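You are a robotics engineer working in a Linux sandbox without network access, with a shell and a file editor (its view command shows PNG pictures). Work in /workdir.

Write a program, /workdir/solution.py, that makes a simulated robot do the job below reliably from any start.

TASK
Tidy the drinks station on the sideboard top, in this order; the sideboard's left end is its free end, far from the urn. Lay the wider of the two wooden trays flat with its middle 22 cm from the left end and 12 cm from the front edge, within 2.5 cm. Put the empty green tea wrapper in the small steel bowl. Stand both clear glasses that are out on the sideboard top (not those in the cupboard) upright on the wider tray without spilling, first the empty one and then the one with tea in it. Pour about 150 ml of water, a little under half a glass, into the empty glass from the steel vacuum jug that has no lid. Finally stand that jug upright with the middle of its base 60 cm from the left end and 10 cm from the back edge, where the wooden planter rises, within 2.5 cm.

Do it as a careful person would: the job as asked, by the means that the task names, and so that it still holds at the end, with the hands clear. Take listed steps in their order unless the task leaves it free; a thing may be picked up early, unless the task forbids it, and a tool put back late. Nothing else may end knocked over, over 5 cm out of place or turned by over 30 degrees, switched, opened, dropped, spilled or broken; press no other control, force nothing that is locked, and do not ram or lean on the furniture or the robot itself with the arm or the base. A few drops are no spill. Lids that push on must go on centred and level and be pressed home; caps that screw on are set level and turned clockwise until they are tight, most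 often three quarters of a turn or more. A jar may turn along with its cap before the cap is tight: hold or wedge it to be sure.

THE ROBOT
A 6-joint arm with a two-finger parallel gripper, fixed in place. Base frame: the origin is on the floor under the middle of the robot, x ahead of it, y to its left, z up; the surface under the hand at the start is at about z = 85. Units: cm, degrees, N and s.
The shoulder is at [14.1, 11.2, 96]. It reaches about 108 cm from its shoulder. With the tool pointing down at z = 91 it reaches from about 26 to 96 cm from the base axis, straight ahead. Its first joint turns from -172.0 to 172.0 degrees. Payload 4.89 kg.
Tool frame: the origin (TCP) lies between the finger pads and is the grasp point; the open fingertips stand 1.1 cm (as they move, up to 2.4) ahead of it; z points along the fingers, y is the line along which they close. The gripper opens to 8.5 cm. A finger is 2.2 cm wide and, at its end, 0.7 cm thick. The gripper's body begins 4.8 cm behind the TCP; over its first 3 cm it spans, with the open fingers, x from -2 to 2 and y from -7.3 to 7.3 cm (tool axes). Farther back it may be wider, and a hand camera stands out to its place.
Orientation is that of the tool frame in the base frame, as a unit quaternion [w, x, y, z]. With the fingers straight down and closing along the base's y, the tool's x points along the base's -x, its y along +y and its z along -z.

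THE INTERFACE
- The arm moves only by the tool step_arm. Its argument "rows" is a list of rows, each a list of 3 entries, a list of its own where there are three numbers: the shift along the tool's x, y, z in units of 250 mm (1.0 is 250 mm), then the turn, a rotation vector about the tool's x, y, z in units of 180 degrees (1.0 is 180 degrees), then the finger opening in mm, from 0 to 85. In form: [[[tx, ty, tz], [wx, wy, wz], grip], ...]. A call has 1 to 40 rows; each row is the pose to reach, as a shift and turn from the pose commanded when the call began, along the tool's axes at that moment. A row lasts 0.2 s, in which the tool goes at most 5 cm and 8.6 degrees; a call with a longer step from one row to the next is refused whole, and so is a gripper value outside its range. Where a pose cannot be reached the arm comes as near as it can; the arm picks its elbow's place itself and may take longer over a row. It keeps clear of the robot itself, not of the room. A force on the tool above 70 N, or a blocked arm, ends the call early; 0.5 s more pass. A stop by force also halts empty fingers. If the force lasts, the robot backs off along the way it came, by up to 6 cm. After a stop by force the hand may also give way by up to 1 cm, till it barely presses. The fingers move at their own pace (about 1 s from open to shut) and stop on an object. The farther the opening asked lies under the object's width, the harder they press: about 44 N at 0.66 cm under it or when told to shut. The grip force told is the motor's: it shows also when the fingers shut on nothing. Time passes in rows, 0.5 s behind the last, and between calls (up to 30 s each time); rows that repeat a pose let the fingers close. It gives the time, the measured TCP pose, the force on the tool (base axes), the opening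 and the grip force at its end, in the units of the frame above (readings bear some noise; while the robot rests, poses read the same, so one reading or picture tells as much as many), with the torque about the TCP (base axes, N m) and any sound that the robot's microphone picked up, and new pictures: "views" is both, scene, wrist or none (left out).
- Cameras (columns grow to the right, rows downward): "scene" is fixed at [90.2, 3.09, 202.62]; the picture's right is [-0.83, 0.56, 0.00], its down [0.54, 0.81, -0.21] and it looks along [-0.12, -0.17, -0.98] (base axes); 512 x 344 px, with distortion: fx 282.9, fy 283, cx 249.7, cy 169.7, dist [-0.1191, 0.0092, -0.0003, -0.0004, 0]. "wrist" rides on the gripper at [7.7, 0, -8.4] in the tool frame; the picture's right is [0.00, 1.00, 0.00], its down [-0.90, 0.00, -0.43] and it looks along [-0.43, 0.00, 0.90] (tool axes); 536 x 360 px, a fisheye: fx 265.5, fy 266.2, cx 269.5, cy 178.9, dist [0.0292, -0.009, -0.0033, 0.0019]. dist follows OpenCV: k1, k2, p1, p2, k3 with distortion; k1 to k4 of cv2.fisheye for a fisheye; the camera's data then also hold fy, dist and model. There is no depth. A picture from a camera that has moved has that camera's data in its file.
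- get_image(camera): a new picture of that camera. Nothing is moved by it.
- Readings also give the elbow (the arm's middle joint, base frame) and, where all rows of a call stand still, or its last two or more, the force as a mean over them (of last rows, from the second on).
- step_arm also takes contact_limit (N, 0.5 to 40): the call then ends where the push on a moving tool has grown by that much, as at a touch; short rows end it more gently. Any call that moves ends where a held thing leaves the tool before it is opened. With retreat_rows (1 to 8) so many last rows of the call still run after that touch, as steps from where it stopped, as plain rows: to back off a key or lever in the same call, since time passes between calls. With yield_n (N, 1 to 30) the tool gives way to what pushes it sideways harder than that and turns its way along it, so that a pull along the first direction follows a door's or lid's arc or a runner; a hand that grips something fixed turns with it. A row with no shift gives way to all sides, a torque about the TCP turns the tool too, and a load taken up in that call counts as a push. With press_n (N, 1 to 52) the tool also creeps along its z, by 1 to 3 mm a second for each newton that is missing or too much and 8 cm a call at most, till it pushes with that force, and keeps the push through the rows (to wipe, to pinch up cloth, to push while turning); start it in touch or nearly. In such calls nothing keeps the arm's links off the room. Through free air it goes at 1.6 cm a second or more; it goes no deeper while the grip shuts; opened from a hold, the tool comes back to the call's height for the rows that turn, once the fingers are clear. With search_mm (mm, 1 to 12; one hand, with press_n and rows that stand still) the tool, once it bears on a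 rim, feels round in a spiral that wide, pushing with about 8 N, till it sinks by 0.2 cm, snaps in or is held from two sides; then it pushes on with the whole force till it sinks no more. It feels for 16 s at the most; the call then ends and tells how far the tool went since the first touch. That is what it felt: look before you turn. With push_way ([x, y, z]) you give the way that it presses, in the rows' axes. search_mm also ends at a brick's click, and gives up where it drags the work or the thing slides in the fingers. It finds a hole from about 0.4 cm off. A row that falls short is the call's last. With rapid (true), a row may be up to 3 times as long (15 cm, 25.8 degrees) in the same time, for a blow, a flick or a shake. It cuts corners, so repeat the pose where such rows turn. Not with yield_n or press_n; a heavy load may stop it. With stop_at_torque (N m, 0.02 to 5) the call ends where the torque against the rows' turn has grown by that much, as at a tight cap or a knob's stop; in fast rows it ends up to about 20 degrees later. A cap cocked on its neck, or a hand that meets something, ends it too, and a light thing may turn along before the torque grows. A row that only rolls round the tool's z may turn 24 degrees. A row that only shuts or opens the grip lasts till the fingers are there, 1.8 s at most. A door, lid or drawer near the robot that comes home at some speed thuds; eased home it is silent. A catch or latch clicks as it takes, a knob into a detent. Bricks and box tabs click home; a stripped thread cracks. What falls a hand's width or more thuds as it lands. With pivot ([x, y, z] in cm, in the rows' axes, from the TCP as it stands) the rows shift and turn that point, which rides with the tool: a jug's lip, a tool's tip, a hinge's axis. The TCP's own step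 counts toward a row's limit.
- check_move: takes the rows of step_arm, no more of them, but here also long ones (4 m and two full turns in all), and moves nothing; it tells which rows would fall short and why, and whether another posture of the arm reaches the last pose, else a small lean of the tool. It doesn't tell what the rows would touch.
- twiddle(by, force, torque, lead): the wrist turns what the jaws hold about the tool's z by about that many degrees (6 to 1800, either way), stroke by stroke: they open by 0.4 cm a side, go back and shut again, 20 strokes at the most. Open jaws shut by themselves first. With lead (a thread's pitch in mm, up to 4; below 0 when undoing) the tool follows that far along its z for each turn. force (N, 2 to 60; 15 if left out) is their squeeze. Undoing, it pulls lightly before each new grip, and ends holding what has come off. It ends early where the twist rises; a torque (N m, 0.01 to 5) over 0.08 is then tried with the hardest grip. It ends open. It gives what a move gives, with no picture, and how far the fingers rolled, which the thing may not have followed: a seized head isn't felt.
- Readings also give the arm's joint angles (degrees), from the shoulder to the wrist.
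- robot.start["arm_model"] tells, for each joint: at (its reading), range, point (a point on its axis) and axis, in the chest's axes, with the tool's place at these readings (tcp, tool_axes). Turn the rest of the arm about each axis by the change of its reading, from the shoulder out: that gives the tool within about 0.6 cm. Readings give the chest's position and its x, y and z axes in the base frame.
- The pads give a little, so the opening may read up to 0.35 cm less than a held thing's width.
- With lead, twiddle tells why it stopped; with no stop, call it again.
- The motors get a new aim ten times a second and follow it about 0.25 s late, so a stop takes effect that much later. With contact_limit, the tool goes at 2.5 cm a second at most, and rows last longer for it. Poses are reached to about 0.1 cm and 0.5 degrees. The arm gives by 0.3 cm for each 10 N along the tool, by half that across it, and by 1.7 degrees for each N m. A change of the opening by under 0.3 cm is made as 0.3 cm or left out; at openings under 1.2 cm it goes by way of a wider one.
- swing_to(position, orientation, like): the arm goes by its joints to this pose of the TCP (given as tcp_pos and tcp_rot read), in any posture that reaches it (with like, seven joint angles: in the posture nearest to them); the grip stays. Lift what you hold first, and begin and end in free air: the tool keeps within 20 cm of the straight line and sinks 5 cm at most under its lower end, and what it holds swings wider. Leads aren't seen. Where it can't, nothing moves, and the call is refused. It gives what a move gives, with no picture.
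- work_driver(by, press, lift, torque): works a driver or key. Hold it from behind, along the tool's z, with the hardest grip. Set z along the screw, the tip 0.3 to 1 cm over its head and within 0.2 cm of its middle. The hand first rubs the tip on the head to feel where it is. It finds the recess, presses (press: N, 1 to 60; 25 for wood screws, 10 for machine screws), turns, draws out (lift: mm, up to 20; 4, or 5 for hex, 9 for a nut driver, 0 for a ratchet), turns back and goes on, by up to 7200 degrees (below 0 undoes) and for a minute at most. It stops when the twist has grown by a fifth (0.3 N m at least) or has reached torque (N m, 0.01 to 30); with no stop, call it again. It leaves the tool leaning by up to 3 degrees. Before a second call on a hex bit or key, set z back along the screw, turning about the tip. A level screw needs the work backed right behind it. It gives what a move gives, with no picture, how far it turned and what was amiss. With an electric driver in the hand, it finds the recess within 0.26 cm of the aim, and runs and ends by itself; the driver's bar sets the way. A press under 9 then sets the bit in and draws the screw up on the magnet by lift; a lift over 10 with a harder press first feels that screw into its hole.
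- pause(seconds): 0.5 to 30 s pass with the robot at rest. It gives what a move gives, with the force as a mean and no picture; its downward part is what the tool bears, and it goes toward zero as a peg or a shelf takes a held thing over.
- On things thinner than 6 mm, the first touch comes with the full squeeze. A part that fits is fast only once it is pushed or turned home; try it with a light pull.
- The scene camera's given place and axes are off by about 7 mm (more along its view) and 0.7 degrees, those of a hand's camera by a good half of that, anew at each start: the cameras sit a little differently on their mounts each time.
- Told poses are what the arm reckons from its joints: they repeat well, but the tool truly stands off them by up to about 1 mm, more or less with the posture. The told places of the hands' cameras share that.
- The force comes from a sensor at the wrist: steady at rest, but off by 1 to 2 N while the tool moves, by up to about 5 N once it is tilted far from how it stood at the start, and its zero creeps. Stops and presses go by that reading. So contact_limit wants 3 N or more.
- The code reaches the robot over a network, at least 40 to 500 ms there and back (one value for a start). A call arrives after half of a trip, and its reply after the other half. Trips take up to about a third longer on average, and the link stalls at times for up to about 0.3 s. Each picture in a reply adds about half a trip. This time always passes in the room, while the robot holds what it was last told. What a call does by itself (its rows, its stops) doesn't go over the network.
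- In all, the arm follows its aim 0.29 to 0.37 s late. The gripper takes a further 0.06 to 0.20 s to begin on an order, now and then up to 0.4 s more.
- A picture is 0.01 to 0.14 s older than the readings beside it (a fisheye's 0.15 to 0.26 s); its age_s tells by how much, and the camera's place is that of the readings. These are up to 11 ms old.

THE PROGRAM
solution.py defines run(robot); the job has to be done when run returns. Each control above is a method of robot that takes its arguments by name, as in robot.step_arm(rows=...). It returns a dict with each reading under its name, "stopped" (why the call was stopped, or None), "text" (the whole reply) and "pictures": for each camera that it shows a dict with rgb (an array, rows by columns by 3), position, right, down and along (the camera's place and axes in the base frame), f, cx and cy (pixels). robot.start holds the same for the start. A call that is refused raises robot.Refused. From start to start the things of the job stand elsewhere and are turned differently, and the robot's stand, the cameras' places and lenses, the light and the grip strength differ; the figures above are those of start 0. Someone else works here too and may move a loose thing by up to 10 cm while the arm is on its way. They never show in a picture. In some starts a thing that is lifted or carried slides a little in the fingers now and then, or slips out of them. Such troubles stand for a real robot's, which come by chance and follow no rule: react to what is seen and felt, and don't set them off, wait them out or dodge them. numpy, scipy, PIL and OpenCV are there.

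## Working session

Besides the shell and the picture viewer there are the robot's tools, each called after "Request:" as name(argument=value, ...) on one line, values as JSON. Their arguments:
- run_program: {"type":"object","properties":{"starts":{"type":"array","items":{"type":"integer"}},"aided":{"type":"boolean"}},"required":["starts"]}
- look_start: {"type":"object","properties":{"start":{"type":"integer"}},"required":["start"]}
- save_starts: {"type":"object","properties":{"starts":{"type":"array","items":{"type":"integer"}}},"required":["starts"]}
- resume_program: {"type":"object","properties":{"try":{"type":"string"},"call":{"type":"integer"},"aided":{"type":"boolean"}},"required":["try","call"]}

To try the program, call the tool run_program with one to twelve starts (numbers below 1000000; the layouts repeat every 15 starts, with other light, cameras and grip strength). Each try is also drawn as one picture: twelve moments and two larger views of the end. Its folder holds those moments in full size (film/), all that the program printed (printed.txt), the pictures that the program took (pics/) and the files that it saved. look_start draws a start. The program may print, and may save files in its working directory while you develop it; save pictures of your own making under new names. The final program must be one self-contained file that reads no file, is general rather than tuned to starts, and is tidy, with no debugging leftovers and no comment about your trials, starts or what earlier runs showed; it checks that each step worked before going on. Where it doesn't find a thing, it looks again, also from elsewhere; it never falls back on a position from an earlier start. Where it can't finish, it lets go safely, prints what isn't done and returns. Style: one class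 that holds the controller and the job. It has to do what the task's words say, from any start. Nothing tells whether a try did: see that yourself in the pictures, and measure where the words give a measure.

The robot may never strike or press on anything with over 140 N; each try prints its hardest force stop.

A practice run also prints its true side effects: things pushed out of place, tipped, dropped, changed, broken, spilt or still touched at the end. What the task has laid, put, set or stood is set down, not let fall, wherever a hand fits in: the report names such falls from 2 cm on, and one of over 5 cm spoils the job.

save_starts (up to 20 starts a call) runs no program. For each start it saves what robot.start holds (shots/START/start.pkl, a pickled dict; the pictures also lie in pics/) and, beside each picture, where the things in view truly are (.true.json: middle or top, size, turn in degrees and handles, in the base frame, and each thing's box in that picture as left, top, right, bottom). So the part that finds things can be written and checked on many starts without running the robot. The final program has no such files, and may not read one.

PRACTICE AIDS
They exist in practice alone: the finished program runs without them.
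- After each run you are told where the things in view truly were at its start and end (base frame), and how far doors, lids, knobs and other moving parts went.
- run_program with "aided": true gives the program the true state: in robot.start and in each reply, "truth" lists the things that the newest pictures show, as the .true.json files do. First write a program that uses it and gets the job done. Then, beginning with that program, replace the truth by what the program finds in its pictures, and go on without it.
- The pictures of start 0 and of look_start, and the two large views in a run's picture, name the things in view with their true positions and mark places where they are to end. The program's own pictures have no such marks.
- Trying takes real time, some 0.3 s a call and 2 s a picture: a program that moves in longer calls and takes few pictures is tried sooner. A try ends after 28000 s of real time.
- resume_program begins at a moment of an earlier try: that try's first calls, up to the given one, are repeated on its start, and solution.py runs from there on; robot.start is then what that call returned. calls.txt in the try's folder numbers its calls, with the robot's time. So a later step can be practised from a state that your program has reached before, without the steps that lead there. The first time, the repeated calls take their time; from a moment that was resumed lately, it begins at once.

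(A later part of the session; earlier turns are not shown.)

Request:
run_program(starts=[14,29,28,15,35,33,34,30,38,39], aided=true)

```text
start 14: the program ran to its end; ended at 146 s after 92 calls; force stops 0; side effects: none; picture: runs/024_start14/film.png
truly, at the start (base frame, cm): wide wooden tray middle [77.0, 1.0, 85.9], turned -163.0 degrees; sideboard top top [68.9, -62.5, 85.0], turned -90.0 degrees; empty tea wrapper middle [43.7, -50.3, 86.1], its own corners [[40.6, -49.0, 86.1], [41.4, -54.1, 86.0], [48.3, -52.4, 86.0], [46.6, -45.9, 86.2]], 100% lying open; steel bowl middle [49.4, -12.8, 87.6], turned -84.0 degrees; glass middle [76.5, -41.2, 89.3], turned 162.0 degrees; glass middle [75.0, -24.0, 89.3], turned -90.0 degrees; open vacuum jug middle [97.0, 27.7, 99.9], turned 167.0 degrees; jug row's left end top [98.0, -24.5, 85.0], turned -90.0 degrees; torn wrapper scrap middle [49.4, -12.8, 85.5], its own corners [[48.1, -12.8, 85.6], [49.5, -14.5, 85.4], [49.8, -13.1, 85.5], [50.2, -11.1, 85.5]], 100% lying open
truly, at the end (base frame, cm): wide wooden tray middle [44.1, 13.4, 85.9], turned -97.0 degrees; sideboard top top [68.9, -62.5, 85.0], turned -90.0 degrees; empty tea wrapper middle [49.5, -12.8, 87.0], its own corners [[47.3, -12.7, 87.3], [46.7, -13.6, 85.7], [50.6, -14.8, 85.4], [51.3, -11.3, 87.1]], 25% lying open; steel bowl middle [49.4, -12.8, 87.6], turned -84.0 degrees; glass middle [76.5, -41.2, 89.3], turned 162.0 degrees; glass middle [75.0, -24.0, 89.3], turned -90.0 degrees; open vacuum jug middle [97.0, 27.7, 99.9], turned 167.0 degrees; jug row's left end top [98.0, -24.5, 85.0], turned -90.0 degrees; torn wrapper scrap middle [49.4, -12.7, 85.4], its own corners [[48.1, -12.8, 85.5], [49.5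, -14.5, 85.4], [49.8, -13.1, 85.5], [50.2, -11.1, 85.4]], 100% lying open; narrow wooden tray middle [44.0, -50.0, 85.9], turned -90.0 degrees
truly, parts that move: far left sideboard drawer slides from 0 (shut) to 320 (open) mm: 0 at the start, 0 to 0 on the way, 0 at the end; middle left sideboard drawer slides from 0 (shut) to 320 (open) mm: 0 at the start, 0 to 0 on the way, 0 at the end; tea jug lid turns from 0 (shut) to 78 (open) degrees: -0 at the start, -0 to -0 on the way, -0 at the end; water jug lid turns from 0 (shut) to 78 (open) degrees: -0 at the start, -0 to -0 on the way, -0 at the end

start 29: the program ran to its end; ended at 157 s after 91 calls; force stops 0; side effects: none; picture: runs/024_start29/film.png
truly, at the start (base frame, cm): wide wooden tray middle [77.0, 1.0, 85.9], turned -163.0 degrees; sideboard top top [68.9, -62.5, 85.0], turned -90.0 degrees; empty tea wrapper middle [43.7, -50.3, 86.1], its own corners [[40.6, -49.0, 86.1], [41.4, -54.1, 86.0], [48.3, -52.4, 86.0], [46.6, -45.9, 86.2]], 100% lying open; steel bowl middle [49.4, -12.8, 87.6], turned -84.0 degrees; glass middle [76.5, -41.2, 89.3], turned 162.0 degrees; glass middle [75.0, -24.0, 89.3], turned -90.0 degrees; open vacuum jug middle [97.0, 27.7, 99.9], turned 167.0 degrees; jug row's left end top [98.0, -24.5, 85.0], turned -90.0 degrees; torn wrapper scrap middle [49.4, -12.8, 85.5], its own corners [[48.1, -12.8, 85.6], [49.5, -14.5, 85.4], [49.8, -13.1, 85.5], [50.2, -11.1, 85.5]], 100% lying open
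truly, at the end (base frame, cm): wide wooden tray middle [44.4, 13.5, 85.9], turned -98.0 degrees; sideboard top top [68.9, -62.5, 85.0], turned -90.0 degrees; empty tea wrapper middle [49.1, -12.1, 87.1], its own corners [[46.7, -12.3, 86.1], [46.0, -13.5, 86.0], [53.1, -12.9, 86.0], [51.5, -10.0, 85.7]], 40% lying open; steel bowl middle [49.4, -12.8, 87.6], turned -84.0 degrees; glass middle [76.5, -41.2, 89.3], turned 162.0 degrees; glass middle [75.0, -24.0, 89.3], turned -90.0 degrees; open vacuum jug middle [97.0, 27.7, 99.9], turned 167.0 degrees; jug row's left end top [98.0, -24.5, 85.0], turned -90.0 degrees; torn wrapper scrap middle [49.4, -12.8, 85.4], its own corners [[48.1, -13.0, 85.4], [49.6, -14.5, 85.4], [49.8, -13.1, 85.5], [50.0, -11.1, 85.4]], 100% lying open; narrow wooden tray middle [44.0, -50.0, 85.9], turned -90.0 degrees
truly, parts that move: far left sideboard drawer slides from 0 (shut) to 320 (open) mm: 0 at the start, 0 to 0 on the way, 0 at the end; middle left sideboard drawer slides from 0 (shut) to 320 (open) mm: 0 at the start, 0 to 0 on the way, 0 at the end; tea jug lid turns from 0 (shut) to 78 (open) degrees: -0 at the start, -0 to -0 on the way, -0 at the end; water jug lid turns from 0 (shut) to 78 (open) degrees: -0 at the start, -0 to -0 on the way, -0 at the end

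start 28: the program ran to its end; ended at 329 s after 209 calls; force stops 0; side effects: none; picture: runs/024_start28/film.png
truly, at the start (base frame, cm): wide wooden tray middle [90.4, 4.2, 85.9], turned -163.0 degrees; sideboard top top [68.9, -62.5, 85.0], turned -90.0 degrees; empty tea wrapper middle [43.7, -50.3, 86.1], its own corners [[40.7, -49.0, 86.1], [41.4, -54.1, 86.0], [48.3, -52.4, 86.0], [46.6, -45.9, 86.2]], 100% lying open; steel bowl middle [53.7, -25.6, 87.6], turned 57.0 degrees; glass middle [84.8, -42.4, 89.3], turned -90.0 degrees; glass middle [79.5, -27.6, 89.3], turned -99.0 degrees; open vacuum jug middle [97.0, 27.7, 99.9], turned 167.0 degrees; jug row's left end top [98.0, -24.5, 85.0], turned -90.0 degrees
truly, at the end (base frame, cm): wide wooden tray middle [44.3, 13.7, 85.9], turned -91.0 degrees; sideboard top top [68.9, -62.5, 85.0], turned -90.0 degrees; empty tea wrapper middle [44.2, -49.7, 87.6], its own corners [[41.8, -50.2, 86.9], [41.2, -50.9, 86.3], [48.0, -49.4, 86.0], [46.4, -49.0, 86.7]], 21% lying open; steel bowl middle [53.7, -25.6, 87.6], turned 57.0 degrees; glass middle [84.8, -42.4, 89.3], turned -90.0 degrees; glass middle [79.5, -27.6, 89.3], turned -99.0 degrees; open vacuum jug middle [97.0, 27.7, 99.9], turned 167.0 degrees; jug row's left end top [98.0, -24.5, 85.0], turned -90.0 degrees; narrow wooden tray middle [44.0, -50.0, 85.9], turned -90.0 degrees; torn wrapper scrap middle [53.6, -25.6, 85.5], its own corners [[54.7, -26.4, 85.6], [54.7, -24.3, 85.4], [53.6, -25.1, 85.5], [52.0, -26.4, 85.5]], 100% lying open; sugar bowl lid middle [64.5, -86.5, 92.6], turned -90.0 degrees; sugar bowl middle [64.5, -86.5, 88.2], turned -90.0 degrees
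truly, parts that move: far left sideboard drawer slides from 0 (shut) to 320 (open) mm: 0 at the start, 0 to 0 on the way, 0 at the end; middle left sideboard drawer slides from 0 (shut) to 320 (open) mm: 0 at the start, 0 to 0 on the way, 0 at the end; tea jug lid turns from 0 (shut) to 78 (open) degrees: -0 at the start, -0 to -0 on the way, -0 at the end; water jug lid turns from 0 (shut) to 78 (open) degrees: -0 at the start, -0 to -0 on the way, -0 at the end
Traceback (most recent call last):
  File "solution.py", line 1256, in run
    d.find_sideboard(); d.lay_tray(); d.put_wrapper_away(); d.let_go()
                                      ~~~~~~~~~~~~~~~~~~^^
  File "solution.py", line 666, in put_wrapper_away
    place = self.hover('wrapper', lambda: (self.places['wrapper'] + 3 * X + 16 * Z, hand()))
  File "solution.py", line 562, in hover
    raise RuntimeError(f'no clear view of the {name}')
RuntimeError: no clear view of the wrapper

start 15: the program ran to its end; ended at 176 s after 84 calls; force stops 1, the hardest at 80 N; side effects: wrapper is still touched; picture: runs/024_start15/film.png
truly, at the start (base frame, cm): wide wooden tray middle [90.0, -1.3, 85.9], turned -163.0 degrees; sideboard top top [73.9, -67.5, 85.0], turned -90.0 degrees; empty tea wrapper middle [48.7, -55.3, 86.1], its own corners [[45.6, -54.0, 86.1], [46.4, -59.1, 86.0], [53.3, -57.4, 86.0], [51.6, -50.9, 86.2]], 100% lying open; steel bowl middle [51.5, -22.2, 87.6], turned -49.0 degrees; glass middle [82.0, -49.1, 89.3], turned 9.0 degrees; glass middle [76.0, -26.2, 89.3], turned -41.0 degrees; open vacuum jug middle [102.0, 22.7, 99.9], turned 167.0 degrees; jug row's left end top [103.0, -29.5, 85.0], turned -90.0 degrees
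truly, at the end (base frame, cm): wide wooden tray middle [49.4, 8.9, 85.9], turned -94.0 degrees; sideboard top top [73.9, -67.5, 85.0], turned -90.0 degrees; empty tea wrapper middle [48.8, -55.5, 89.3], its own corners [[46.3, -55.7, 88.7], [46.3, -57.7, 88.1], [52.4, -54.3, 87.5], [51.8, -54.4, 87.5]], 26% lying open; steel bowl middle [51.5, -22.2, 87.6], turned -49.0 degrees; glass middle [82.0, -49.1, 89.3], turned 9.0 degrees; glass middle [76.0, -26.2, 89.3], turned -41.0 degrees; open vacuum jug middle [102.0, 22.7, 99.9], turned 167.0 degrees; jug row's left end top [103.0, -29.5, 85.0], turned -90.0 degrees; narrow wooden tray middle [49.3, -56.4, 85.9], turned -90.0 degrees; sugar bowl middle [69.5, -91.5, 88.2], turned -90.0 degrees; sugar bowl lid middle [69.5, -91.5, 92.6], turned -90.0 degrees; milk jug middle [42.5, -97.5, 90.0], turned 0.0 degrees; tea egg's upper half middle [56.0, -99.0, 89.4], turned -90.0 degrees
truly, parts that move: far left sideboard drawer slides from 0 (shut) to 320 (open) mm: 0 at the start, 0 to 0 on the way, 0 at the end; middle left sideboard drawer slides from 0 (shut) to 320 (open) mm: 0 at the start, 0 to 0 on the way, 0 at the end; tea jug lid turns from 0 (shut) to 78 (open) degrees: -0 at the start, -0 to -0 on the way, -0 at the end; water jug lid turns from 0 (shut) to 78 (open) degrees: -0 at the start, -0 to -0 on the way, -0 at the end
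Traceback (most recent call last):
  File "solution.py", line 1256, in run
    d.find_sideboard(); d.lay_tray(); d.put_wrapper_away(); d.let_go()
                                      ~~~~~~~~~~~~~~~~~~^^
  File "solution.py", line 674, in put_wrapper_away
    self.move(self.pos + 9 * Z, step=2)
    ~~~~~~~~~^^^^^^^^^^^^^^^^^^^^^^^^^^
  File "solution.py", line 230, in move
    raise RuntimeError(f'the hand did not get through ({stopped})')
RuntimeError: the hand did not get through (stopped in row 5: the force on the tool passed its limit at 80 N (the readings are from after the stop); the commanded pose is now the measured one)

start 35: the program ran to its end; ended at 120 s after 65 calls; force stops 0; side effects: none; picture: runs/024_start35/film.png
truly, at the start (base frame, cm): wide wooden tray middle [88.5, 8.8, 85.9], turned -163.0 degrees; sideboard top top [73.9, -57.5, 85.0], turned -90.0 degrees; empty tea wrapper middle [48.7, -45.3, 86.1], its own corners [[45.6, -44.0, 86.1], [46.4, -49.1, 86.0], [53.3, -47.4, 86.0], [51.6, -40.9, 86.2]], 100% lying open; steel bowl middle [54.3, -5.5, 87.6], turned 85.0 degrees; glass middle [82.4, -45.0, 89.3], turned -127.0 degrees; glass middle [80.0, -19.0, 89.3], turned -90.0 degrees; open vacuum jug middle [102.0, 32.7, 99.9], turned 167.0 degrees; jug row's left end top [103.0, -19.5, 85.0], turned -90.0 degrees; torn wrapper scrap middle [54.3, -5.6, 85.5], its own corners [[55.5, -5.7, 85.6], [54.5, -3.9, 85.4], [53.9, -5.1, 85.5], [53.2, -7.0, 85.5]], 100% lying open
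truly, at the end (base frame, cm): wide wooden tray middle [49.6, 18.6, 85.9], turned -93.0 degrees; sideboard top top [73.9, -57.5, 85.0], turned -90.0 degrees; empty tea wrapper middle [54.0, -5.6, 87.1], its own corners [[51.6, -5.4, 86.2], [50.8, -6.4, 85.8], [57.9, -5.8, 85.8], [56.6, -3.2, 87.0]], 31% lying open; steel bowl middle [54.3, -5.5, 87.6], turned 85.0 degrees; glass middle [82.4, -45.0, 89.3], turned -127.0 degrees; glass middle [80.0, -19.0, 89.3], turned -90.0 degrees; open vacuum jug middle [102.0, 32.7, 99.9], turned 167.0 degrees; jug row's left end top [103.0, -19.5, 85.0], turned -90.0 degrees; torn wrapper scrap middle [54.2, -5.5, 85.5], its own corners [[55.5, -5.7, 85.6], [54.5, -3.8, 85.4], [53.9, -5.1, 85.4], [53.2, -7.0, 85.7]], 100% lying open
truly, parts that move: far left sideboard drawer slides from 0 (shut) to 320 (open) mm: 0 at the start, 0 to 0 on the way, 0 at the end; middle left sideboard drawer slides from 0 (shut) to 320 (open) mm: 0 at the start, 0 to 0 on the way, 0 at the end; tea jug lid turns from 0 (shut) to 78 (open) degrees: -0 at the start, -0 to -0 on the way, -0 at the end; water jug lid turns from 0 (shut) to 78 (open) degrees: -0 at the start, -0 to -0 on the way, -0 at the end

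start 33: the program ran to its end; ended at 128 s after 81 calls; force stops 0; side effects: none; picture: runs/024_start33/film.png
truly, at the start (base frame, cm): wide wooden tray middle [85.8, 4.1, 85.9], turned -163.0 degrees; sideboard top top [68.9, -62.5, 85.0], turned -90.0 degrees; empty tea wrapper middle [43.7, -50.3, 86.1], its own corners [[40.7, -49.0, 86.1], [41.4, -54.1, 86.0], [48.3, -52.4, 86.0], [46.6, -45.9, 86.2]], 100% lying open; steel bowl middle [46.4, -21.9, 87.6], turned 177.0 degrees; glass middle [77.9, -52.8, 89.3], turned -101.0 degrees; glass middle [71.8, -22.0, 89.3], turned 7.0 degrees; open vacuum jug middle [97.0, 27.7, 99.9], turned 167.0 degrees; jug row's left end top [98.0, -24.5, 85.0], turned -90.0 degrees; torn wrapper scrap middle [46.5, -21.9, 85.5], its own corners [[46.6, -20.7, 85.6], [44.8, -21.7, 85.4], [46.0, -22.3, 85.5], [47.9, -23.0, 85.5]], 100% lying open; narrow wooden tray middle [44.0, -50.0, 85.9], turned -90.0 degrees
truly, at the end (base frame, cm): wide wooden tray middle [44.2, 13.8, 85.9], turned -94.0 degrees; sideboard top top [68.9, -62.5, 85.0], turned -90.0 degrees; empty tea wrapper middle [46.1, -21.6, 87.0], its own corners [[43.5, -21.5, 87.1], [42.9, -22.2, 85.7], [49.8, -23.4, 85.9], [47.6, -20.4, 86.0]], 41% lying open; steel bowl middle [46.4, -21.9, 87.6], turned 177.0 degrees; glass middle [77.9, -52.8, 89.3], turned -101.0 degrees; glass middle [71.8, -22.0, 89.3], turned 7.0 degrees; open vacuum jug middle [97.0, 27.7, 99.9], turned 167.0 degrees; jug row's left end top [98.0, -24.5, 85.0], turned -90.0 degrees; narrow wooden tray middle [44.0, -50.0, 85.9], turned -90.0 degrees
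truly, parts that move: far left sideboard drawer slides from 0 (shut) to 320 (open) mm: 0 at the start, 0 to 0 on the way, 0 at the end; middle left sideboard drawer slides from 0 (shut) to 320 (open) mm: 0 at the start, 0 to 0 on the way, 0 at the end; tea jug lid turns from 0 (shut) to 78 (open) degrees: -0 at the start, -0 to -0 on the way, -0 at the end; water jug lid turns from 0 (shut) to 78 (open) degrees: -0 at the start, -0 to -0 on the way, -0 at the end

start 34: the program ran to its end; ended at 149 s after 87 calls; force stops 0; side effects: none; picture: runs/024_start34/film.png
truly, at the start (base frame, cm): wide wooden tray middle [85.0, 8.5, 85.9], turned -163.0 degrees; sideboard top top [68.9, -57.5, 85.0], turned -90.0 degrees; empty tea wrapper middle [43.7, -45.3, 86.1], its own corners [[40.6, -44.0, 86.1], [41.4, -49.1, 86.0], [48.3, -47.4, 86.0], [46.6, -40.9, 86.2]], 100% lying open; steel bowl middle [51.0, -18.5, 87.6], turned 13.0 degrees; glass middle [77.9, -41.2, 89.3], turned 173.0 degrees; glass middle [68.9, -16.7, 89.3], turned -61.0 degrees; open vacuum jug middle [97.0, 32.7, 99.9], turned 167.0 degrees; jug row's left end top [98.0, -19.5, 85.0], turned -90.0 degrees; torn wrapper scrap middle [50.9, -18.5, 85.5], its own corners [[51.2, -19.7, 85.6], [52.6, -18.2, 85.4], [51.2, -18.0, 85.5], [49.2, -17.9, 85.5]], 100% lying open
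truly, at the end (base frame, cm): wide wooden tray middle [43.6, 18.6, 85.9], turned -90.0 degrees; sideboard top top [68.9, -57.5, 85.0], turned -90.0 degrees; empty tea wrapper middle [50.9, -17.1, 86.4], its own corners [[49.0, -17.1, 85.7], [48.6, -19.5, 86.2], [52.2, -18.4, 88.8], [51.9, -16.5, 85.4]], 49% lying open; steel bowl middle [51.0, -18.5, 87.6], turned 13.0 degrees; glass middle [77.9, -41.2, 89.3], turned 173.0 degrees; glass middle [68.9, -16.7, 89.3], turned -61.0 degrees; open vacuum jug middle [97.0, 32.7, 99.9], turned 167.0 degrees; jug row's left end top [98.0, -19.5, 85.0], turned -90.0 degrees; torn wrapper scrap middle [50.9, -18.7, 85.5], its own corners [[51.4, -19.9, 85.6], [52.5, -18.1, 85.4], [51.1, -18.2, 85.5], [49.1, -18.4, 85.5]], 100% lying open; narrow wooden tray middle [44.0, -45.0, 85.9], turned -90.0 degrees; tea jug lid middle [99.2, -34.3, 115.0], turned to -0.0 degrees (shut 0.0, open 78.0)
truly, parts that move: far left sideboard drawer slides from 0 (shut) to 320 (open) mm: 0 at the start, 0 to 0 on the way, 0 at the end; middle left sideboard drawer slides from 0 (shut) to 320 (open) mm: 0 at the start, 0 to 0 on the way, 0 at the end; tea jug lid turns from 0 (shut) to 78 (open) degrees: -0 at the start, -0 to -0 on the way, -0 at the end; water jug lid turns from 0 (shut) to 78 (open) degrees: -0 at the start, -0 to -0 on the way, -0 at the end

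start 30: the program ran to its end; ended at 113 s after 52 calls; force stops 1, the hardest at 77 N; side effects: wrapper is still touched; picture: runs/024_start30/film.png
truly, at the start (base frame, cm): wide wooden tray middle [90.0, -1.3, 85.9], turned -163.0 degrees; sideboard top top [73.9, -67.5, 85.0], turned -90.0 degrees; empty tea wrapper middle [48.7, -55.3, 86.1], its own corners [[45.6, -54.0, 86.1], [46.4, -59.1, 86.0], [53.3, -57.4, 86.0], [51.6, -50.9, 86.2]], 100% lying open; steel bowl middle [51.5, -22.2, 87.6], turned -49.0 degrees; glass middle [82.0, -49.1, 89.3], turned 9.0 degrees; glass middle [76.0, -26.2, 89.3], turned -41.0 degrees; open vacuum jug middle [102.0, 22.7, 99.9], turned 167.0 degrees; jug row's left end top [103.0, -29.5, 85.0], turned -90.0 degrees; torn wrapper scrap middle [51.5, -22.1, 85.5], its own corners [[50.5, -23.0, 85.6], [52.5, -23.5, 85.4], [52.0, -22.2, 85.5], [51.2, -20.4, 85.5]], 100% lying open
truly, at the end (base frame, cm): wide wooden tray middle [49.3, 9.0, 85.9], turned -95.0 degrees; sideboard top top [73.9, -67.5, 85.0], turned -90.0 degrees; empty tea wrapper middle [49.1, -52.9, 96.8], its own corners [[46.7, -53.4, 96.0], [46.0, -54.1, 95.8], [52.9, -52.7, 95.4], [51.2, -50.9, 95.9]], 26% lying open; steel bowl middle [51.5, -22.2, 87.6], turned -49.0 degrees; glass middle [82.0, -49.1, 89.3], turned 9.0 degrees; glass middle [76.0, -26.2, 89.3], turned -41.0 degrees; open vacuum jug middle [102.0, 22.7, 99.9], turned 167.0 degrees; jug row's left end top [103.0, -29.5, 85.0], turned -90.0 degrees; narrow wooden tray middle [49.1, -55.3, 85.9], turned -90.0 degrees; torn wrapper scrap middle [51.5, -22.1, 85.5], its own corners [[50.5, -23.0, 85.6], [52.5, -23.5, 85.4], [52.0, -22.2, 85.5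], [51.2, -20.4, 85.5]], 100% lying open; sugar bowl lid middle [69.5, -91.5, 92.6], turned -90.0 degrees; sugar bowl middle [69.5, -91.5, 88.2], turned -90.0 degrees
truly, parts that move: far left sideboard drawer slides from 0 (shut) to 320 (open) mm: 0 at the start, 0 to 0 on the way, 0 at the end; middle left sideboard drawer slides from 0 (shut) to 320 (open) mm: 0 at the start, 0 to 0 on the way, 0 at the end; tea jug lid turns from 0 (shut) to 78 (open) degrees: -0 at the start, -0 to -0 on the way, -0 at the end; water jug lid turns from 0 (shut) to 78 (open) degrees: -0 at the start, -0 to -0 on the way, -0 at the end
Traceback (most recent call last):
  File "solution.py", line 1256, in run
    d.find_sideboard(); d.lay_tray(); d.put_wrapper_away(); d.let_go()
                                      ~~~~~~~~~~~~~~~~~~^^
  File "solution.py", line 675, in put_wrapper_away
    self.drop_in_bowl()
    ~~~~~~~~~~~~~~~~~^^
  File "solution.py", line 697, in drop_in_bowl
    bowl = self.hover_over_bowl()
  File "solution.py", line 683, in hover_over_bowl
    return self.hover('bowl', lambda: (self.places['bowl'] + 5 * X + 15 * Z, hand()))
           ~~~~~~~~~~^^^^^^^^^^^^^^^^^^^^^^^^^^^^^^^^^^^^^^^^^^^^^^^^^^^^^^^^^^^^^^^^
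  File "solution.py", line 557, in hover
    self.move(*pose_over())
    ~~~~~~~~~^^^^^^^^^^^^^^
  File "solution.py", line 230, in move
    raise RuntimeError(f'the hand did not get through ({stopped})')
RuntimeError: the hand did not get through (stopped in row 5: the force on the tool passed its limit at 77 N (the readings are from after the stop); the commanded pose is now the measured one)

start 38: the program ran to its end; ended at 113 s after 66 calls; force stops 0; side effects: none; picture: runs/024_start38/film.png
truly, at the start (base frame, cm): wide wooden tray middle [83.3, 1.8, 85.9], turned -163.0 degrees; sideboard top top [68.9, -62.5, 85.0], turned -90.0 degrees; empty tea wrapper middle [43.7, -50.3, 86.1], its own corners [[40.6, -49.0, 86.1], [41.4, -54.1, 86.0], [48.3, -52.4, 86.0], [46.6, -45.9, 86.2]], 100% lying open; steel bowl middle [66.5, -39.3, 87.6], turned 40.0 degrees; glass middle [76.9, -54.2, 89.3], turned 168.0 degrees; glass middle [71.7, -23.8, 89.3], turned 101.0 degrees; open vacuum jug middle [97.0, 27.7, 99.9], turned 167.0 degrees; jug row's left end top [98.0, -24.5, 85.0], turned -90.0 degrees; narrow wooden tray middle [44.0, -50.0, 85.9], turned -90.0 degrees; torn wrapper scrap middle [66.4, -39.3, 85.5], its own corners [[67.2, -40.3, 85.6], [67.8, -38.3, 85.4], [66.5, -38.8, 85.5], [64.6, -39.6, 85.5]], 100% lying open
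truly, at the end (base frame, cm): wide wooden tray middle [44.6, 14.0, 85.9], turned -94.0 degrees; sideboard top top [68.9, -62.5, 85.0], turned -90.0 degrees; empty tea wrapper middle [66.1, -38.5, 86.7], its own corners [[64.2, -38.1, 85.9], [63.7, -40.0, 86.5], [68.2, -41.2, 87.2], [67.9, -37.0, 85.4]], 41% lying open; steel bowl middle [66.5, -39.3, 87.6], turned 40.0 degrees; glass middle [76.9, -54.2, 89.3], turned 168.0 degrees; glass middle [71.7, -23.8, 89.3], turned 101.0 degrees; open vacuum jug middle [97.0, 27.7, 99.9], turned 167.0 degrees; jug row's left end top [98.0, -24.5, 85.0], turned -90.0 degrees; tea jug lid middle [99.2, -39.3, 115.0], turned to -0.0 degrees (shut 0.0, open 78.0); water jug lid middle [99.2, -55.2, 115.0], turned to -0.0 degrees (shut 0.0, open 78.0); torn wrapper scrap middle [66.4, -39.4, 85.4], its own corners [[67.3, -40.4, 85.5], [67.8, -38.4, 85.4], [66.5, -38.9, 85.5], [64.7, -39.8, 85.4]], 100% lying open; vacuum tea jug middle [97.4, -37.9, 100.3], turned 143.0 degrees; vacuum water jug middle [97.6, -53.6, 100.3], turned 134.0 degrees; narrow wooden tray middle [44.0, -50.0, 85.9], turned -90.0 degrees
truly, parts that move: far left sideboard drawer slides from 0 (shut) to 320 (open) mm: 0 at the start, 0 to 0 on the way, 0 at the end; middle left sideboard drawer slides from 0 (shut) to 320 (open) mm: 0 at the start, 0 to 0 on the way, 0 at the end; tea jug lid turns from 0 (shut) to 78 (open) degrees: -0 at the start, -0 to -0 on the way, -0 at the end; water jug lid turns from 0 (shut) to 78 (open) degrees: -0 at the start, -0 to -0 on the way, -0 at the end

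start 39: the program ran to its end; ended at 116 s after 61 calls; force stops 0; side effects: wrapper is still touched; picture: runs/024_start39/film.png
truly, at the start (base frame, cm): wide wooden tray middle [89.7, 4.6, 85.9], turned -163.0 degrees; sideboard top top [68.9, -62.5, 85.0], turned -90.0 degrees; empty tea wrapper middle [43.7, -50.3, 86.1], its own corners [[40.6, -49.0, 86.1], [41.4, -54.1, 86.0], [48.3, -52.4, 86.0], [46.6, -45.9, 86.2]], 100% lying open; steel bowl middle [44.2, -11.8, 87.6], turned -21.0 degrees; glass middle [79.4, -40.8, 89.3], turned 9.0 degrees; glass middle [75.0, -24.0, 89.3], turned -90.0 degrees; open vacuum jug middle [97.0, 27.7, 99.9], turned 167.0 degrees; jug row's left end top [98.0, -24.5, 85.0], turned -90.0 degrees; torn wrapper scrap middle [44.2, -11.8, 85.5], its own corners [[43.7, -12.9, 85.6], [45.7, -12.5, 85.4], [44.7, -11.6, 85.5], [43.1, -10.3, 85.5]], 100% lying open
truly, at the end (base frame, cm): wide wooden tray middle [44.4, 13.5, 85.9], turned -86.0 degrees; sideboard top top [68.9, -62.5, 85.0], turned -90.0 degrees; empty tea wrapper middle [43.9, -11.6, 93.4], its own corners [[41.5, -11.4, 92.6], [40.6, -11.6, 92.1], [47.6, -12.5, 91.9], [47.2, -10.4, 92.0]], 25% lying open; steel bowl middle [44.2, -11.8, 87.6], turned -21.0 degrees; glass middle [79.4, -40.8, 89.3], turned 9.0 degrees; glass middle [75.0, -24.0, 89.3], turned -90.0 degrees; open vacuum jug middle [97.0, 27.7, 99.9], turned 167.0 degrees; jug row's left end top [98.0, -24.5, 85.0], turned -90.0 degrees; torn wrapper scrap middle [44.2, -11.8, 85.5], its own corners [[43.7, -12.9, 85.6], [45.7, -12.5, 85.4], [44.7, -11.6, 85.5], [43.1, -10.3, 85.5]], 100% lying open; narrow wooden tray middle [44.1, -50.3, 85.9], turned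 -90.0 degrees
truly, parts that move: far left sideboard drawer slides from 0 (shut) to 320 (open) mm: 0 at the start, 0 to 0 on the way, 0 at the end; middle left sideboard drawer slides from 0 (shut) to 320 (open) mm: 0 at the start, 0 to 0 on the way, 0 at the end; tea jug lid turns from 0 (shut) to 78 (open) degrees: -0 at the start, -0 to -0 on the way, -0 at the end; water jug lid turns from 0 (shut) to 78 (open) degrees: -0 at the start, -0 to -0 on the way, -0 at the end
Traceback (most recent call last):
  File "solution.py", line 1256, in run
    d.find_sideboard(); d.lay_tray(); d.put_wrapper_away(); d.let_go()
                                      ~~~~~~~~~~~~~~~~~~^^
  File "solution.py", line 675, in put_wrapper_away
    self.drop_in_bowl()
    ~~~~~~~~~~~~~~~~~^^
  File "solution.py", line 698, in drop_in_bowl
    self.move(bowl + 10 * Z)
    ~~~~~~~~~^^^^^^^^^^^^^^^
  File "solution.py", line 230, in move
    raise RuntimeError(f'the hand did not get through ({stopped})')
RuntimeError: the hand did not get through (the pose is out of reach)
```

```bash
cd /workdir; ls; ls runs | tail -30; for d in runs/024_start*; do echo "== $d"; grep -E "PINCH|LIME|stop|reach|wrapper" $d/log.txt | head -20; done
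```

```text
dev
pics
runs
shots
solution.py
start0
tmp
020_start21
020_start24
020_start25
020_start26
020_start27
020_start28
021_start28
022_start15
023_start14
023_start15
023_start21
023_start28
023_start29
023_start30
023_start31
023_start32
023_start33
023_start34
023_start35
023_start37
024_start14
024_start15
024_start28
024_start29
024_start30
024_start33
024_start34
024_start35
024_start38
024_start39
== runs/024_start14
PINCH 0
  36.0 see wrapper 6 5 [ 12.53 -85.77] 16 err 0.44
  50.3    stop [ 45.54 -34.53   1.84] w 8.52 F [-0.1, -0.3, 1.0] stopped in row 10: the force on the tool changed by as 
  59.1    stop [ 20.19 -25.1    1.9 ] w 8.52 F [-1.5, -0.7, 3.7] stopped in row 6: the held thing left the tool; the com
  69.7    stop [ 20.12 -25.49   1.84] w 8.52 F [-1.2, 0.3, 2.3] stopped in row 10: the force on the tool changed by as 
  77.2    stop [ 11.97 -21.95   6.99] w 8.52 F [0.1, -0.4, -0.2] stopped in row 3: the held thing left the tool; the com
  89.3    stop [ 13.44 -23.57   1.85] w 8.52 F [0.1, -0.2, 1.4] stopped in row 10: the force on the tool changed by as 
  95.6    stop [ 11.98 -21.99   7.  ] w 8.52 F [0.2, 0.1, -0.2] stopped in row 3: the held thing left the tool; the com
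 108.1 LIME [1.5  0.06] 24
 111.1 see wrapper 25 1 [ 12.48 -85.9 ] 11 err 0.35
 115.9    stop [ 12.53 -85.93   1.85] w 8.52 F [-0.1, 0.0, 1.0] stopped in row 13: the force on the tool changed by as 
 142.9 LIME [ 7.38 13.31] 29
== runs/024_start15
PINCH 0
  43.4 see wrapper 6 5 [ 12.61 -85.53] 14 err 0.63
  60.8    stop [ 53.38 -31.88   1.85] w 8.51 F [0.2, 0.6, 0.7] stopped in row 11: the force on the tool changed by as 
  89.2 LIME [2.   0.69] 17
  92.6 see wrapper 18 1 [ 12.38 -85.74] 14 err 0.33
  98.7    stop [ 12.43 -85.73   1.86] w 8.51 F [-0.1, -0.1, 0.5] stopped in row 13: the force on the tool changed by as 
 110.8    stop [ 12.35 -85.77  12.21] w 0.0 F [-0.2, 0.5, -0.6] stopped in row 7: the held thing left the tool; the com
 134.7 LIME [2.06 0.75] 22
 155.8 see wrapper 23 5 [ 14.   -86.94] 32 err 2.16
 159.4 see wrapper 28 1 [ 14.2  -85.01] 18 err 2.03
 161.2 see wrapper 29 1 [ 14.08 -85.34] 18 err 1.83
 167.4    stop [ 14.05 -85.34   1.85] w 8.51 F [-0.4, 0.0, 0.3] stopped in row 13: the force on the tool changed by as 
 175.9    stop [ 14.02 -85.32   3.76] w 0.35 F [0.8, -1.2, -4.1] stopped in row 5: the force on the tool passed its limi
    d.find_sideboard(); d.lay_tray(); d.put_wrapper_away(); d.let_go()
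  File "solution.py", line 674, in put_wrapper_away
    raise RuntimeError(f'the hand did not get through ({stopped})')
RuntimeError: the hand did not get through (stopped in row 5: the force on the tool passed its limit at 80 N (the readings are from after the stop); the commanded pose is now the measured one)
== runs/024_start28
PINCH 0
  34.8 see wrapper 6 5 [ 12.71 -85.69] 14 err 0.83
  49.6    stop [ 58.76 -31.37   1.9 ] w 8.53 F [-0.6, 0.5, 1.0] stopped in row 10: the force on the tool changed by as 
  57.6    stop [ 33.48 -26.26   1.91] w 8.53 F [-1.0, -0.2, 0.3] stopped in row 5: the held thing left the tool; the com
  68.0    stop [ 34.2  -26.01   1.91] w 8.53 F [-0.5, 0.5, 0.6] stopped in row 10: the force on the tool changed by as 
  87.5 LIME [1.94 1.31] 20
  89.7 see wrapper 21 1 [ 12.25 -85.76] 14 err 0.41
  94.5    stop [ 12.35 -85.72   1.88] w 8.53 F [-0.4, -0.1, 1.0] stopped in row 13: the force on the tool changed by as 
 104.8    stop [ 12.33 -85.7   11.95] w 0.0 F [-0.5, 0.2, 0.1] stopped in row 7: the held thing left the tool; the com
 123.5 LIME [1.94 1.31] 25
 141.1 see wrapper 26 5 [ 13.96 -86.39] -12 err 1.97
 144.1 see wrapper 31 1 [ 15.3  -84.61] 0 err 3.42
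 145.1 see wrapper 32 1 [ 15.13 -84.74] -9 err 3.22
 149.8    stop [ 15.15 -84.77   1.98] w 8.53 F [-1.6, -0.6, 0.6] stopped in row 12: the force on the tool changed by as 
 156.4    stop [ 15.07 -84.79  12.01] w 0.0 F [-0.4, 0.5, -0.3] stopped in row 7: the held thing left the tool; the com
 174.9 LIME [2.   1.44] 36
 192.0 see wrapper 37 5 [ 13.58 -86.52] -13 err 1.80
 194.9 see wrapper 42 1 [ 11.97 -85.18] 15 err 0.29
 195.8 see wrapper 43 1 [ 12.19 -85.19] 15 err 0.19
 200.6    stop [ 12.22 -85.16   1.87] w 8.53 F [-1.0, 0.5, 1.7] stopped in row 13: the force on the tool changed by as 
== runs/024_start29
PINCH 2.5
  40.5 see wrapper 6 5 [ 12.65 -85.67] 15 err 0.79
  55.6    stop [ 45.34 -34.54   1.9 ] w 8.53 F [1.1, -0.6, 1.0] stopped in row 10: the force on the tool changed by as 
  64.9    stop [ 20.48 -25.18   1.91] w 8.57 F [-0.4, -0.7, 3.5] stopped in row 5: the held thing left the tool; the com
  76.2    stop [ 20.74 -25.44   1.9 ] w 8.53 F [0.5, -0.6, 1.0] stopped in row 10: the force on the tool changed by as 
  97.5    stop [ 13.8  -23.49   1.88] w 8.53 F [0.1, -0.4, 1.3] stopped in row 10: the force on the tool changed by as 
 104.6    stop [ 11.96 -22.01   7.05] w 8.53 F [-0.7, 0.0, 0.4] stopped in row 3: the held thing left the tool; the com
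 118.5 LIME [1.94 0.62] 24
 121.8 see wrapper 25 1 [ 12.44 -85.81] 14 err 0.55
 127.0    stop [ 12.44 -85.8    1.9 ] w 8.53 F [0.4, -0.2, 1.8] stopped in row 13: the force on the tool changed by as 
 153.9 LIME [26.38 36.06] 29
== runs/024_start30
PINCH 2.5
  47.0 see wrapper 6 5 [ 12.67 -85.63] 14 err 0.70
  64.3    stop [ 53.44 -32.     1.87] w 8.51 F [0.3, 0.8, 1.2] stopped in row 10: the force on the tool changed by as 
  77.2    stop [ 12.02 -22.07   6.96] w 8.51 F [0.5, 0.2, -0.2] stopped in row 3: the held thing left the tool; the com
  93.8 LIME [2.19 0.62] 17
  97.3 see wrapper 18 1 [ 12.32 -85.8 ] 14 err 0.32
 103.4    stop [ 12.32 -85.74   1.87] w 8.51 F [0.6, 0.3, 1.2] stopped in row 13: the force on the tool changed by as 
 113.3    stop [ 12.87 -83.39  12.69] w 0.17 F [-0.4, 1.1, 1.0] stopped in row 5: the force on the tool passed its limi
    d.find_sideboard(); d.lay_tray(); d.put_wrapper_away(); d.let_go()
  File "solution.py", line 675, in put_wrapper_away
    raise RuntimeError(f'the hand did not get through ({stopped})')
RuntimeError: the hand did not get through (stopped in row 5: the force on the tool passed its limit at 77 N (the readings are from after the stop); the commanded pose is now the measured one)
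== runs/024_start33
PINCH 2.5
  39.3 see wrapper 8 5 [ 12.64 -85.75] 14 err 0.56
  54.1    stop [ 54.25 -31.45   1.87] w 8.51 F [-0.7, -1.1, 0.5] stopped in row 10: the force on the tool changed by as 
  65.3    stop [ 12.02 -22.34   8.01] w 8.51 F [0.1, -0.1, -1.1] stopped in row 3: the held thing left the tool; the com
  75.5    stop [ 13.   -21.61   1.88] w 8.51 F [-1.4, 0.4, 2.3] stopped in row 10: the force on the tool changed by as 
  80.1    stop [ 11.96 -22.07   7.16] w 8.51 F [0.2, -0.2, -0.5] stopped in row 3: the held thing left the tool; the com
  92.9 LIME [2.69 1.12] 22
  95.4 see wrapper 23 1 [ 12.42 -85.81] 14 err 0.34
 100.3    stop [ 12.46 -85.79   1.88] w 8.51 F [-0.4, -0.6, 1.4] stopped in row 13: the force on the tool changed by as 
 124.9 LIME [23.62 24.31] 27
== runs/024_start34
PINCH 2.5
  40.5 see wrapper 6 5 [ 12.73 -85.74] 14 err 0.49
  55.7    stop [ 53.38 -32.01   1.95] w 8.51 F [-0.5, 0.1, 1.7] stopped in row 10: the force on the tool changed by as 
  67.2    stop [ 11.99 -22.18   7.07] w 8.51 F [0.3, 0.3, -0.4] stopped in row 3: the held thing left the tool; the com
  77.8    stop [ 13.08 -21.84   2.39] w 8.51 F [0.8, -0.1, 0.9] stopped in row 9: the force on the tool changed by as m
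  90.1    stop [ 15.03 -29.01   1.94] w 8.51 F [-0.3, 0.6, 1.5] stopped in row 10: the force on the tool changed by as 
  95.8    stop [ 11.82 -22.05   8.19] w 8.51 F [0.0, 0.9, 0.4] stopped in row 3: the held thing left the tool; the com
 109.8 LIME [2.38 1.19] 23
 112.6 see wrapper 24 1 [ 12.55 -85.92] 14 err 0.25
 117.8    stop [ 12.5  -85.85   1.96] w 8.51 F [0.1, -0.1, 1.1] stopped in row 13: the force on the tool changed by as 
 144.8 LIME [26.56 34.94] 28
== runs/024_start35
PINCH 2.5
  39.7 see wrapper 6 5 [ 12.65 -85.45] 14 err 0.77
  55.2    stop [ 51.8  -31.67   1.87] w 8.53 F [0.5, -0.1, 0.8] stopped in row 10: the force on the tool changed by as 
  79.7 LIME [2.25 0.88] 17
  83.2 see wrapper 18 1 [ 12.44 -85.67] 14 err 0.47
  88.4    stop [ 12.45 -85.67   1.89] w 8.53 F [0.4, -0.5, 1.0] stopped in row 13: the force on the tool changed by as 
 116.3 LIME [22.06 21.88] 22
== runs/024_start38
PINCH 2.5
  38.1 see wrapper 6 5 [ 12.7  -85.93] 16 err 0.70
  52.7    stop [ 51.71 -33.84   1.81] w 8.53 F [1.0, -1.0, 2.0] stopped in row 10: the force on the tool changed by as 
  63.5    stop [ 12.01 -21.99   9.06] w 8.53 F [-0.2, -0.8, 0.2] stopped in row 3: the held thing left the tool; the com
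  76.8 LIME [2.25 1.31] 17
  79.4 see wrapper 18 1 [ 12.27 -86.02] 14 err 0.26
  84.3    stop [ 12.3  -86.05   1.85] w 8.53 F [0.4, -0.5, 1.5] stopped in row 13: the force on the tool changed by as 
 109.3 LIME [33.81 31.88] 22
== runs/024_start39
PINCH 0
  40.6 see wrapper 6 5 [ 12.58 -85.74] 15 err 0.64
  57.1    stop [ 58.17 -31.09   1.8 ] w 8.5 F [0.7, -0.8, 0.6] stopped in row 11: the force on the tool changed by as 
  70.8    stop [ 11.68 -22.19   8.03] w 8.5 F [0.2, -1.0, -0.7] stopped in row 3: the held thing left the tool; the com
  85.7 LIME [2.19 0.62] 17
  89.1 see wrapper 18 1 [ 12.31 -85.76] 14 err 0.40
  94.6    stop [ 12.3  -85.73   1.81] w 8.5 F [1.0, -0.7, 1.3] stopped in row 13: the force on the tool changed by as 
 110.0    stop [ 12.56 -47.36   9.14] w 0.17 F [-0.9, 0.3, 2.1] stopped in row 4: the force on the tool changed by as m
 111.6    stop [ 12.46 -47.41  14.04] w 0.0 F [0.2, -0.3, 0.5] stopped in row 2: the held thing left the tool; the com
    d.find_sideboard(); d.lay_tray(); d.put_wrapper_away(); d.let_go()
  File "solution.py", line 675, in put_wrapper_away
    raise RuntimeError(f'the hand did not get through ({stopped})')
RuntimeError: the hand did not get through (the pose is out of reach)
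```

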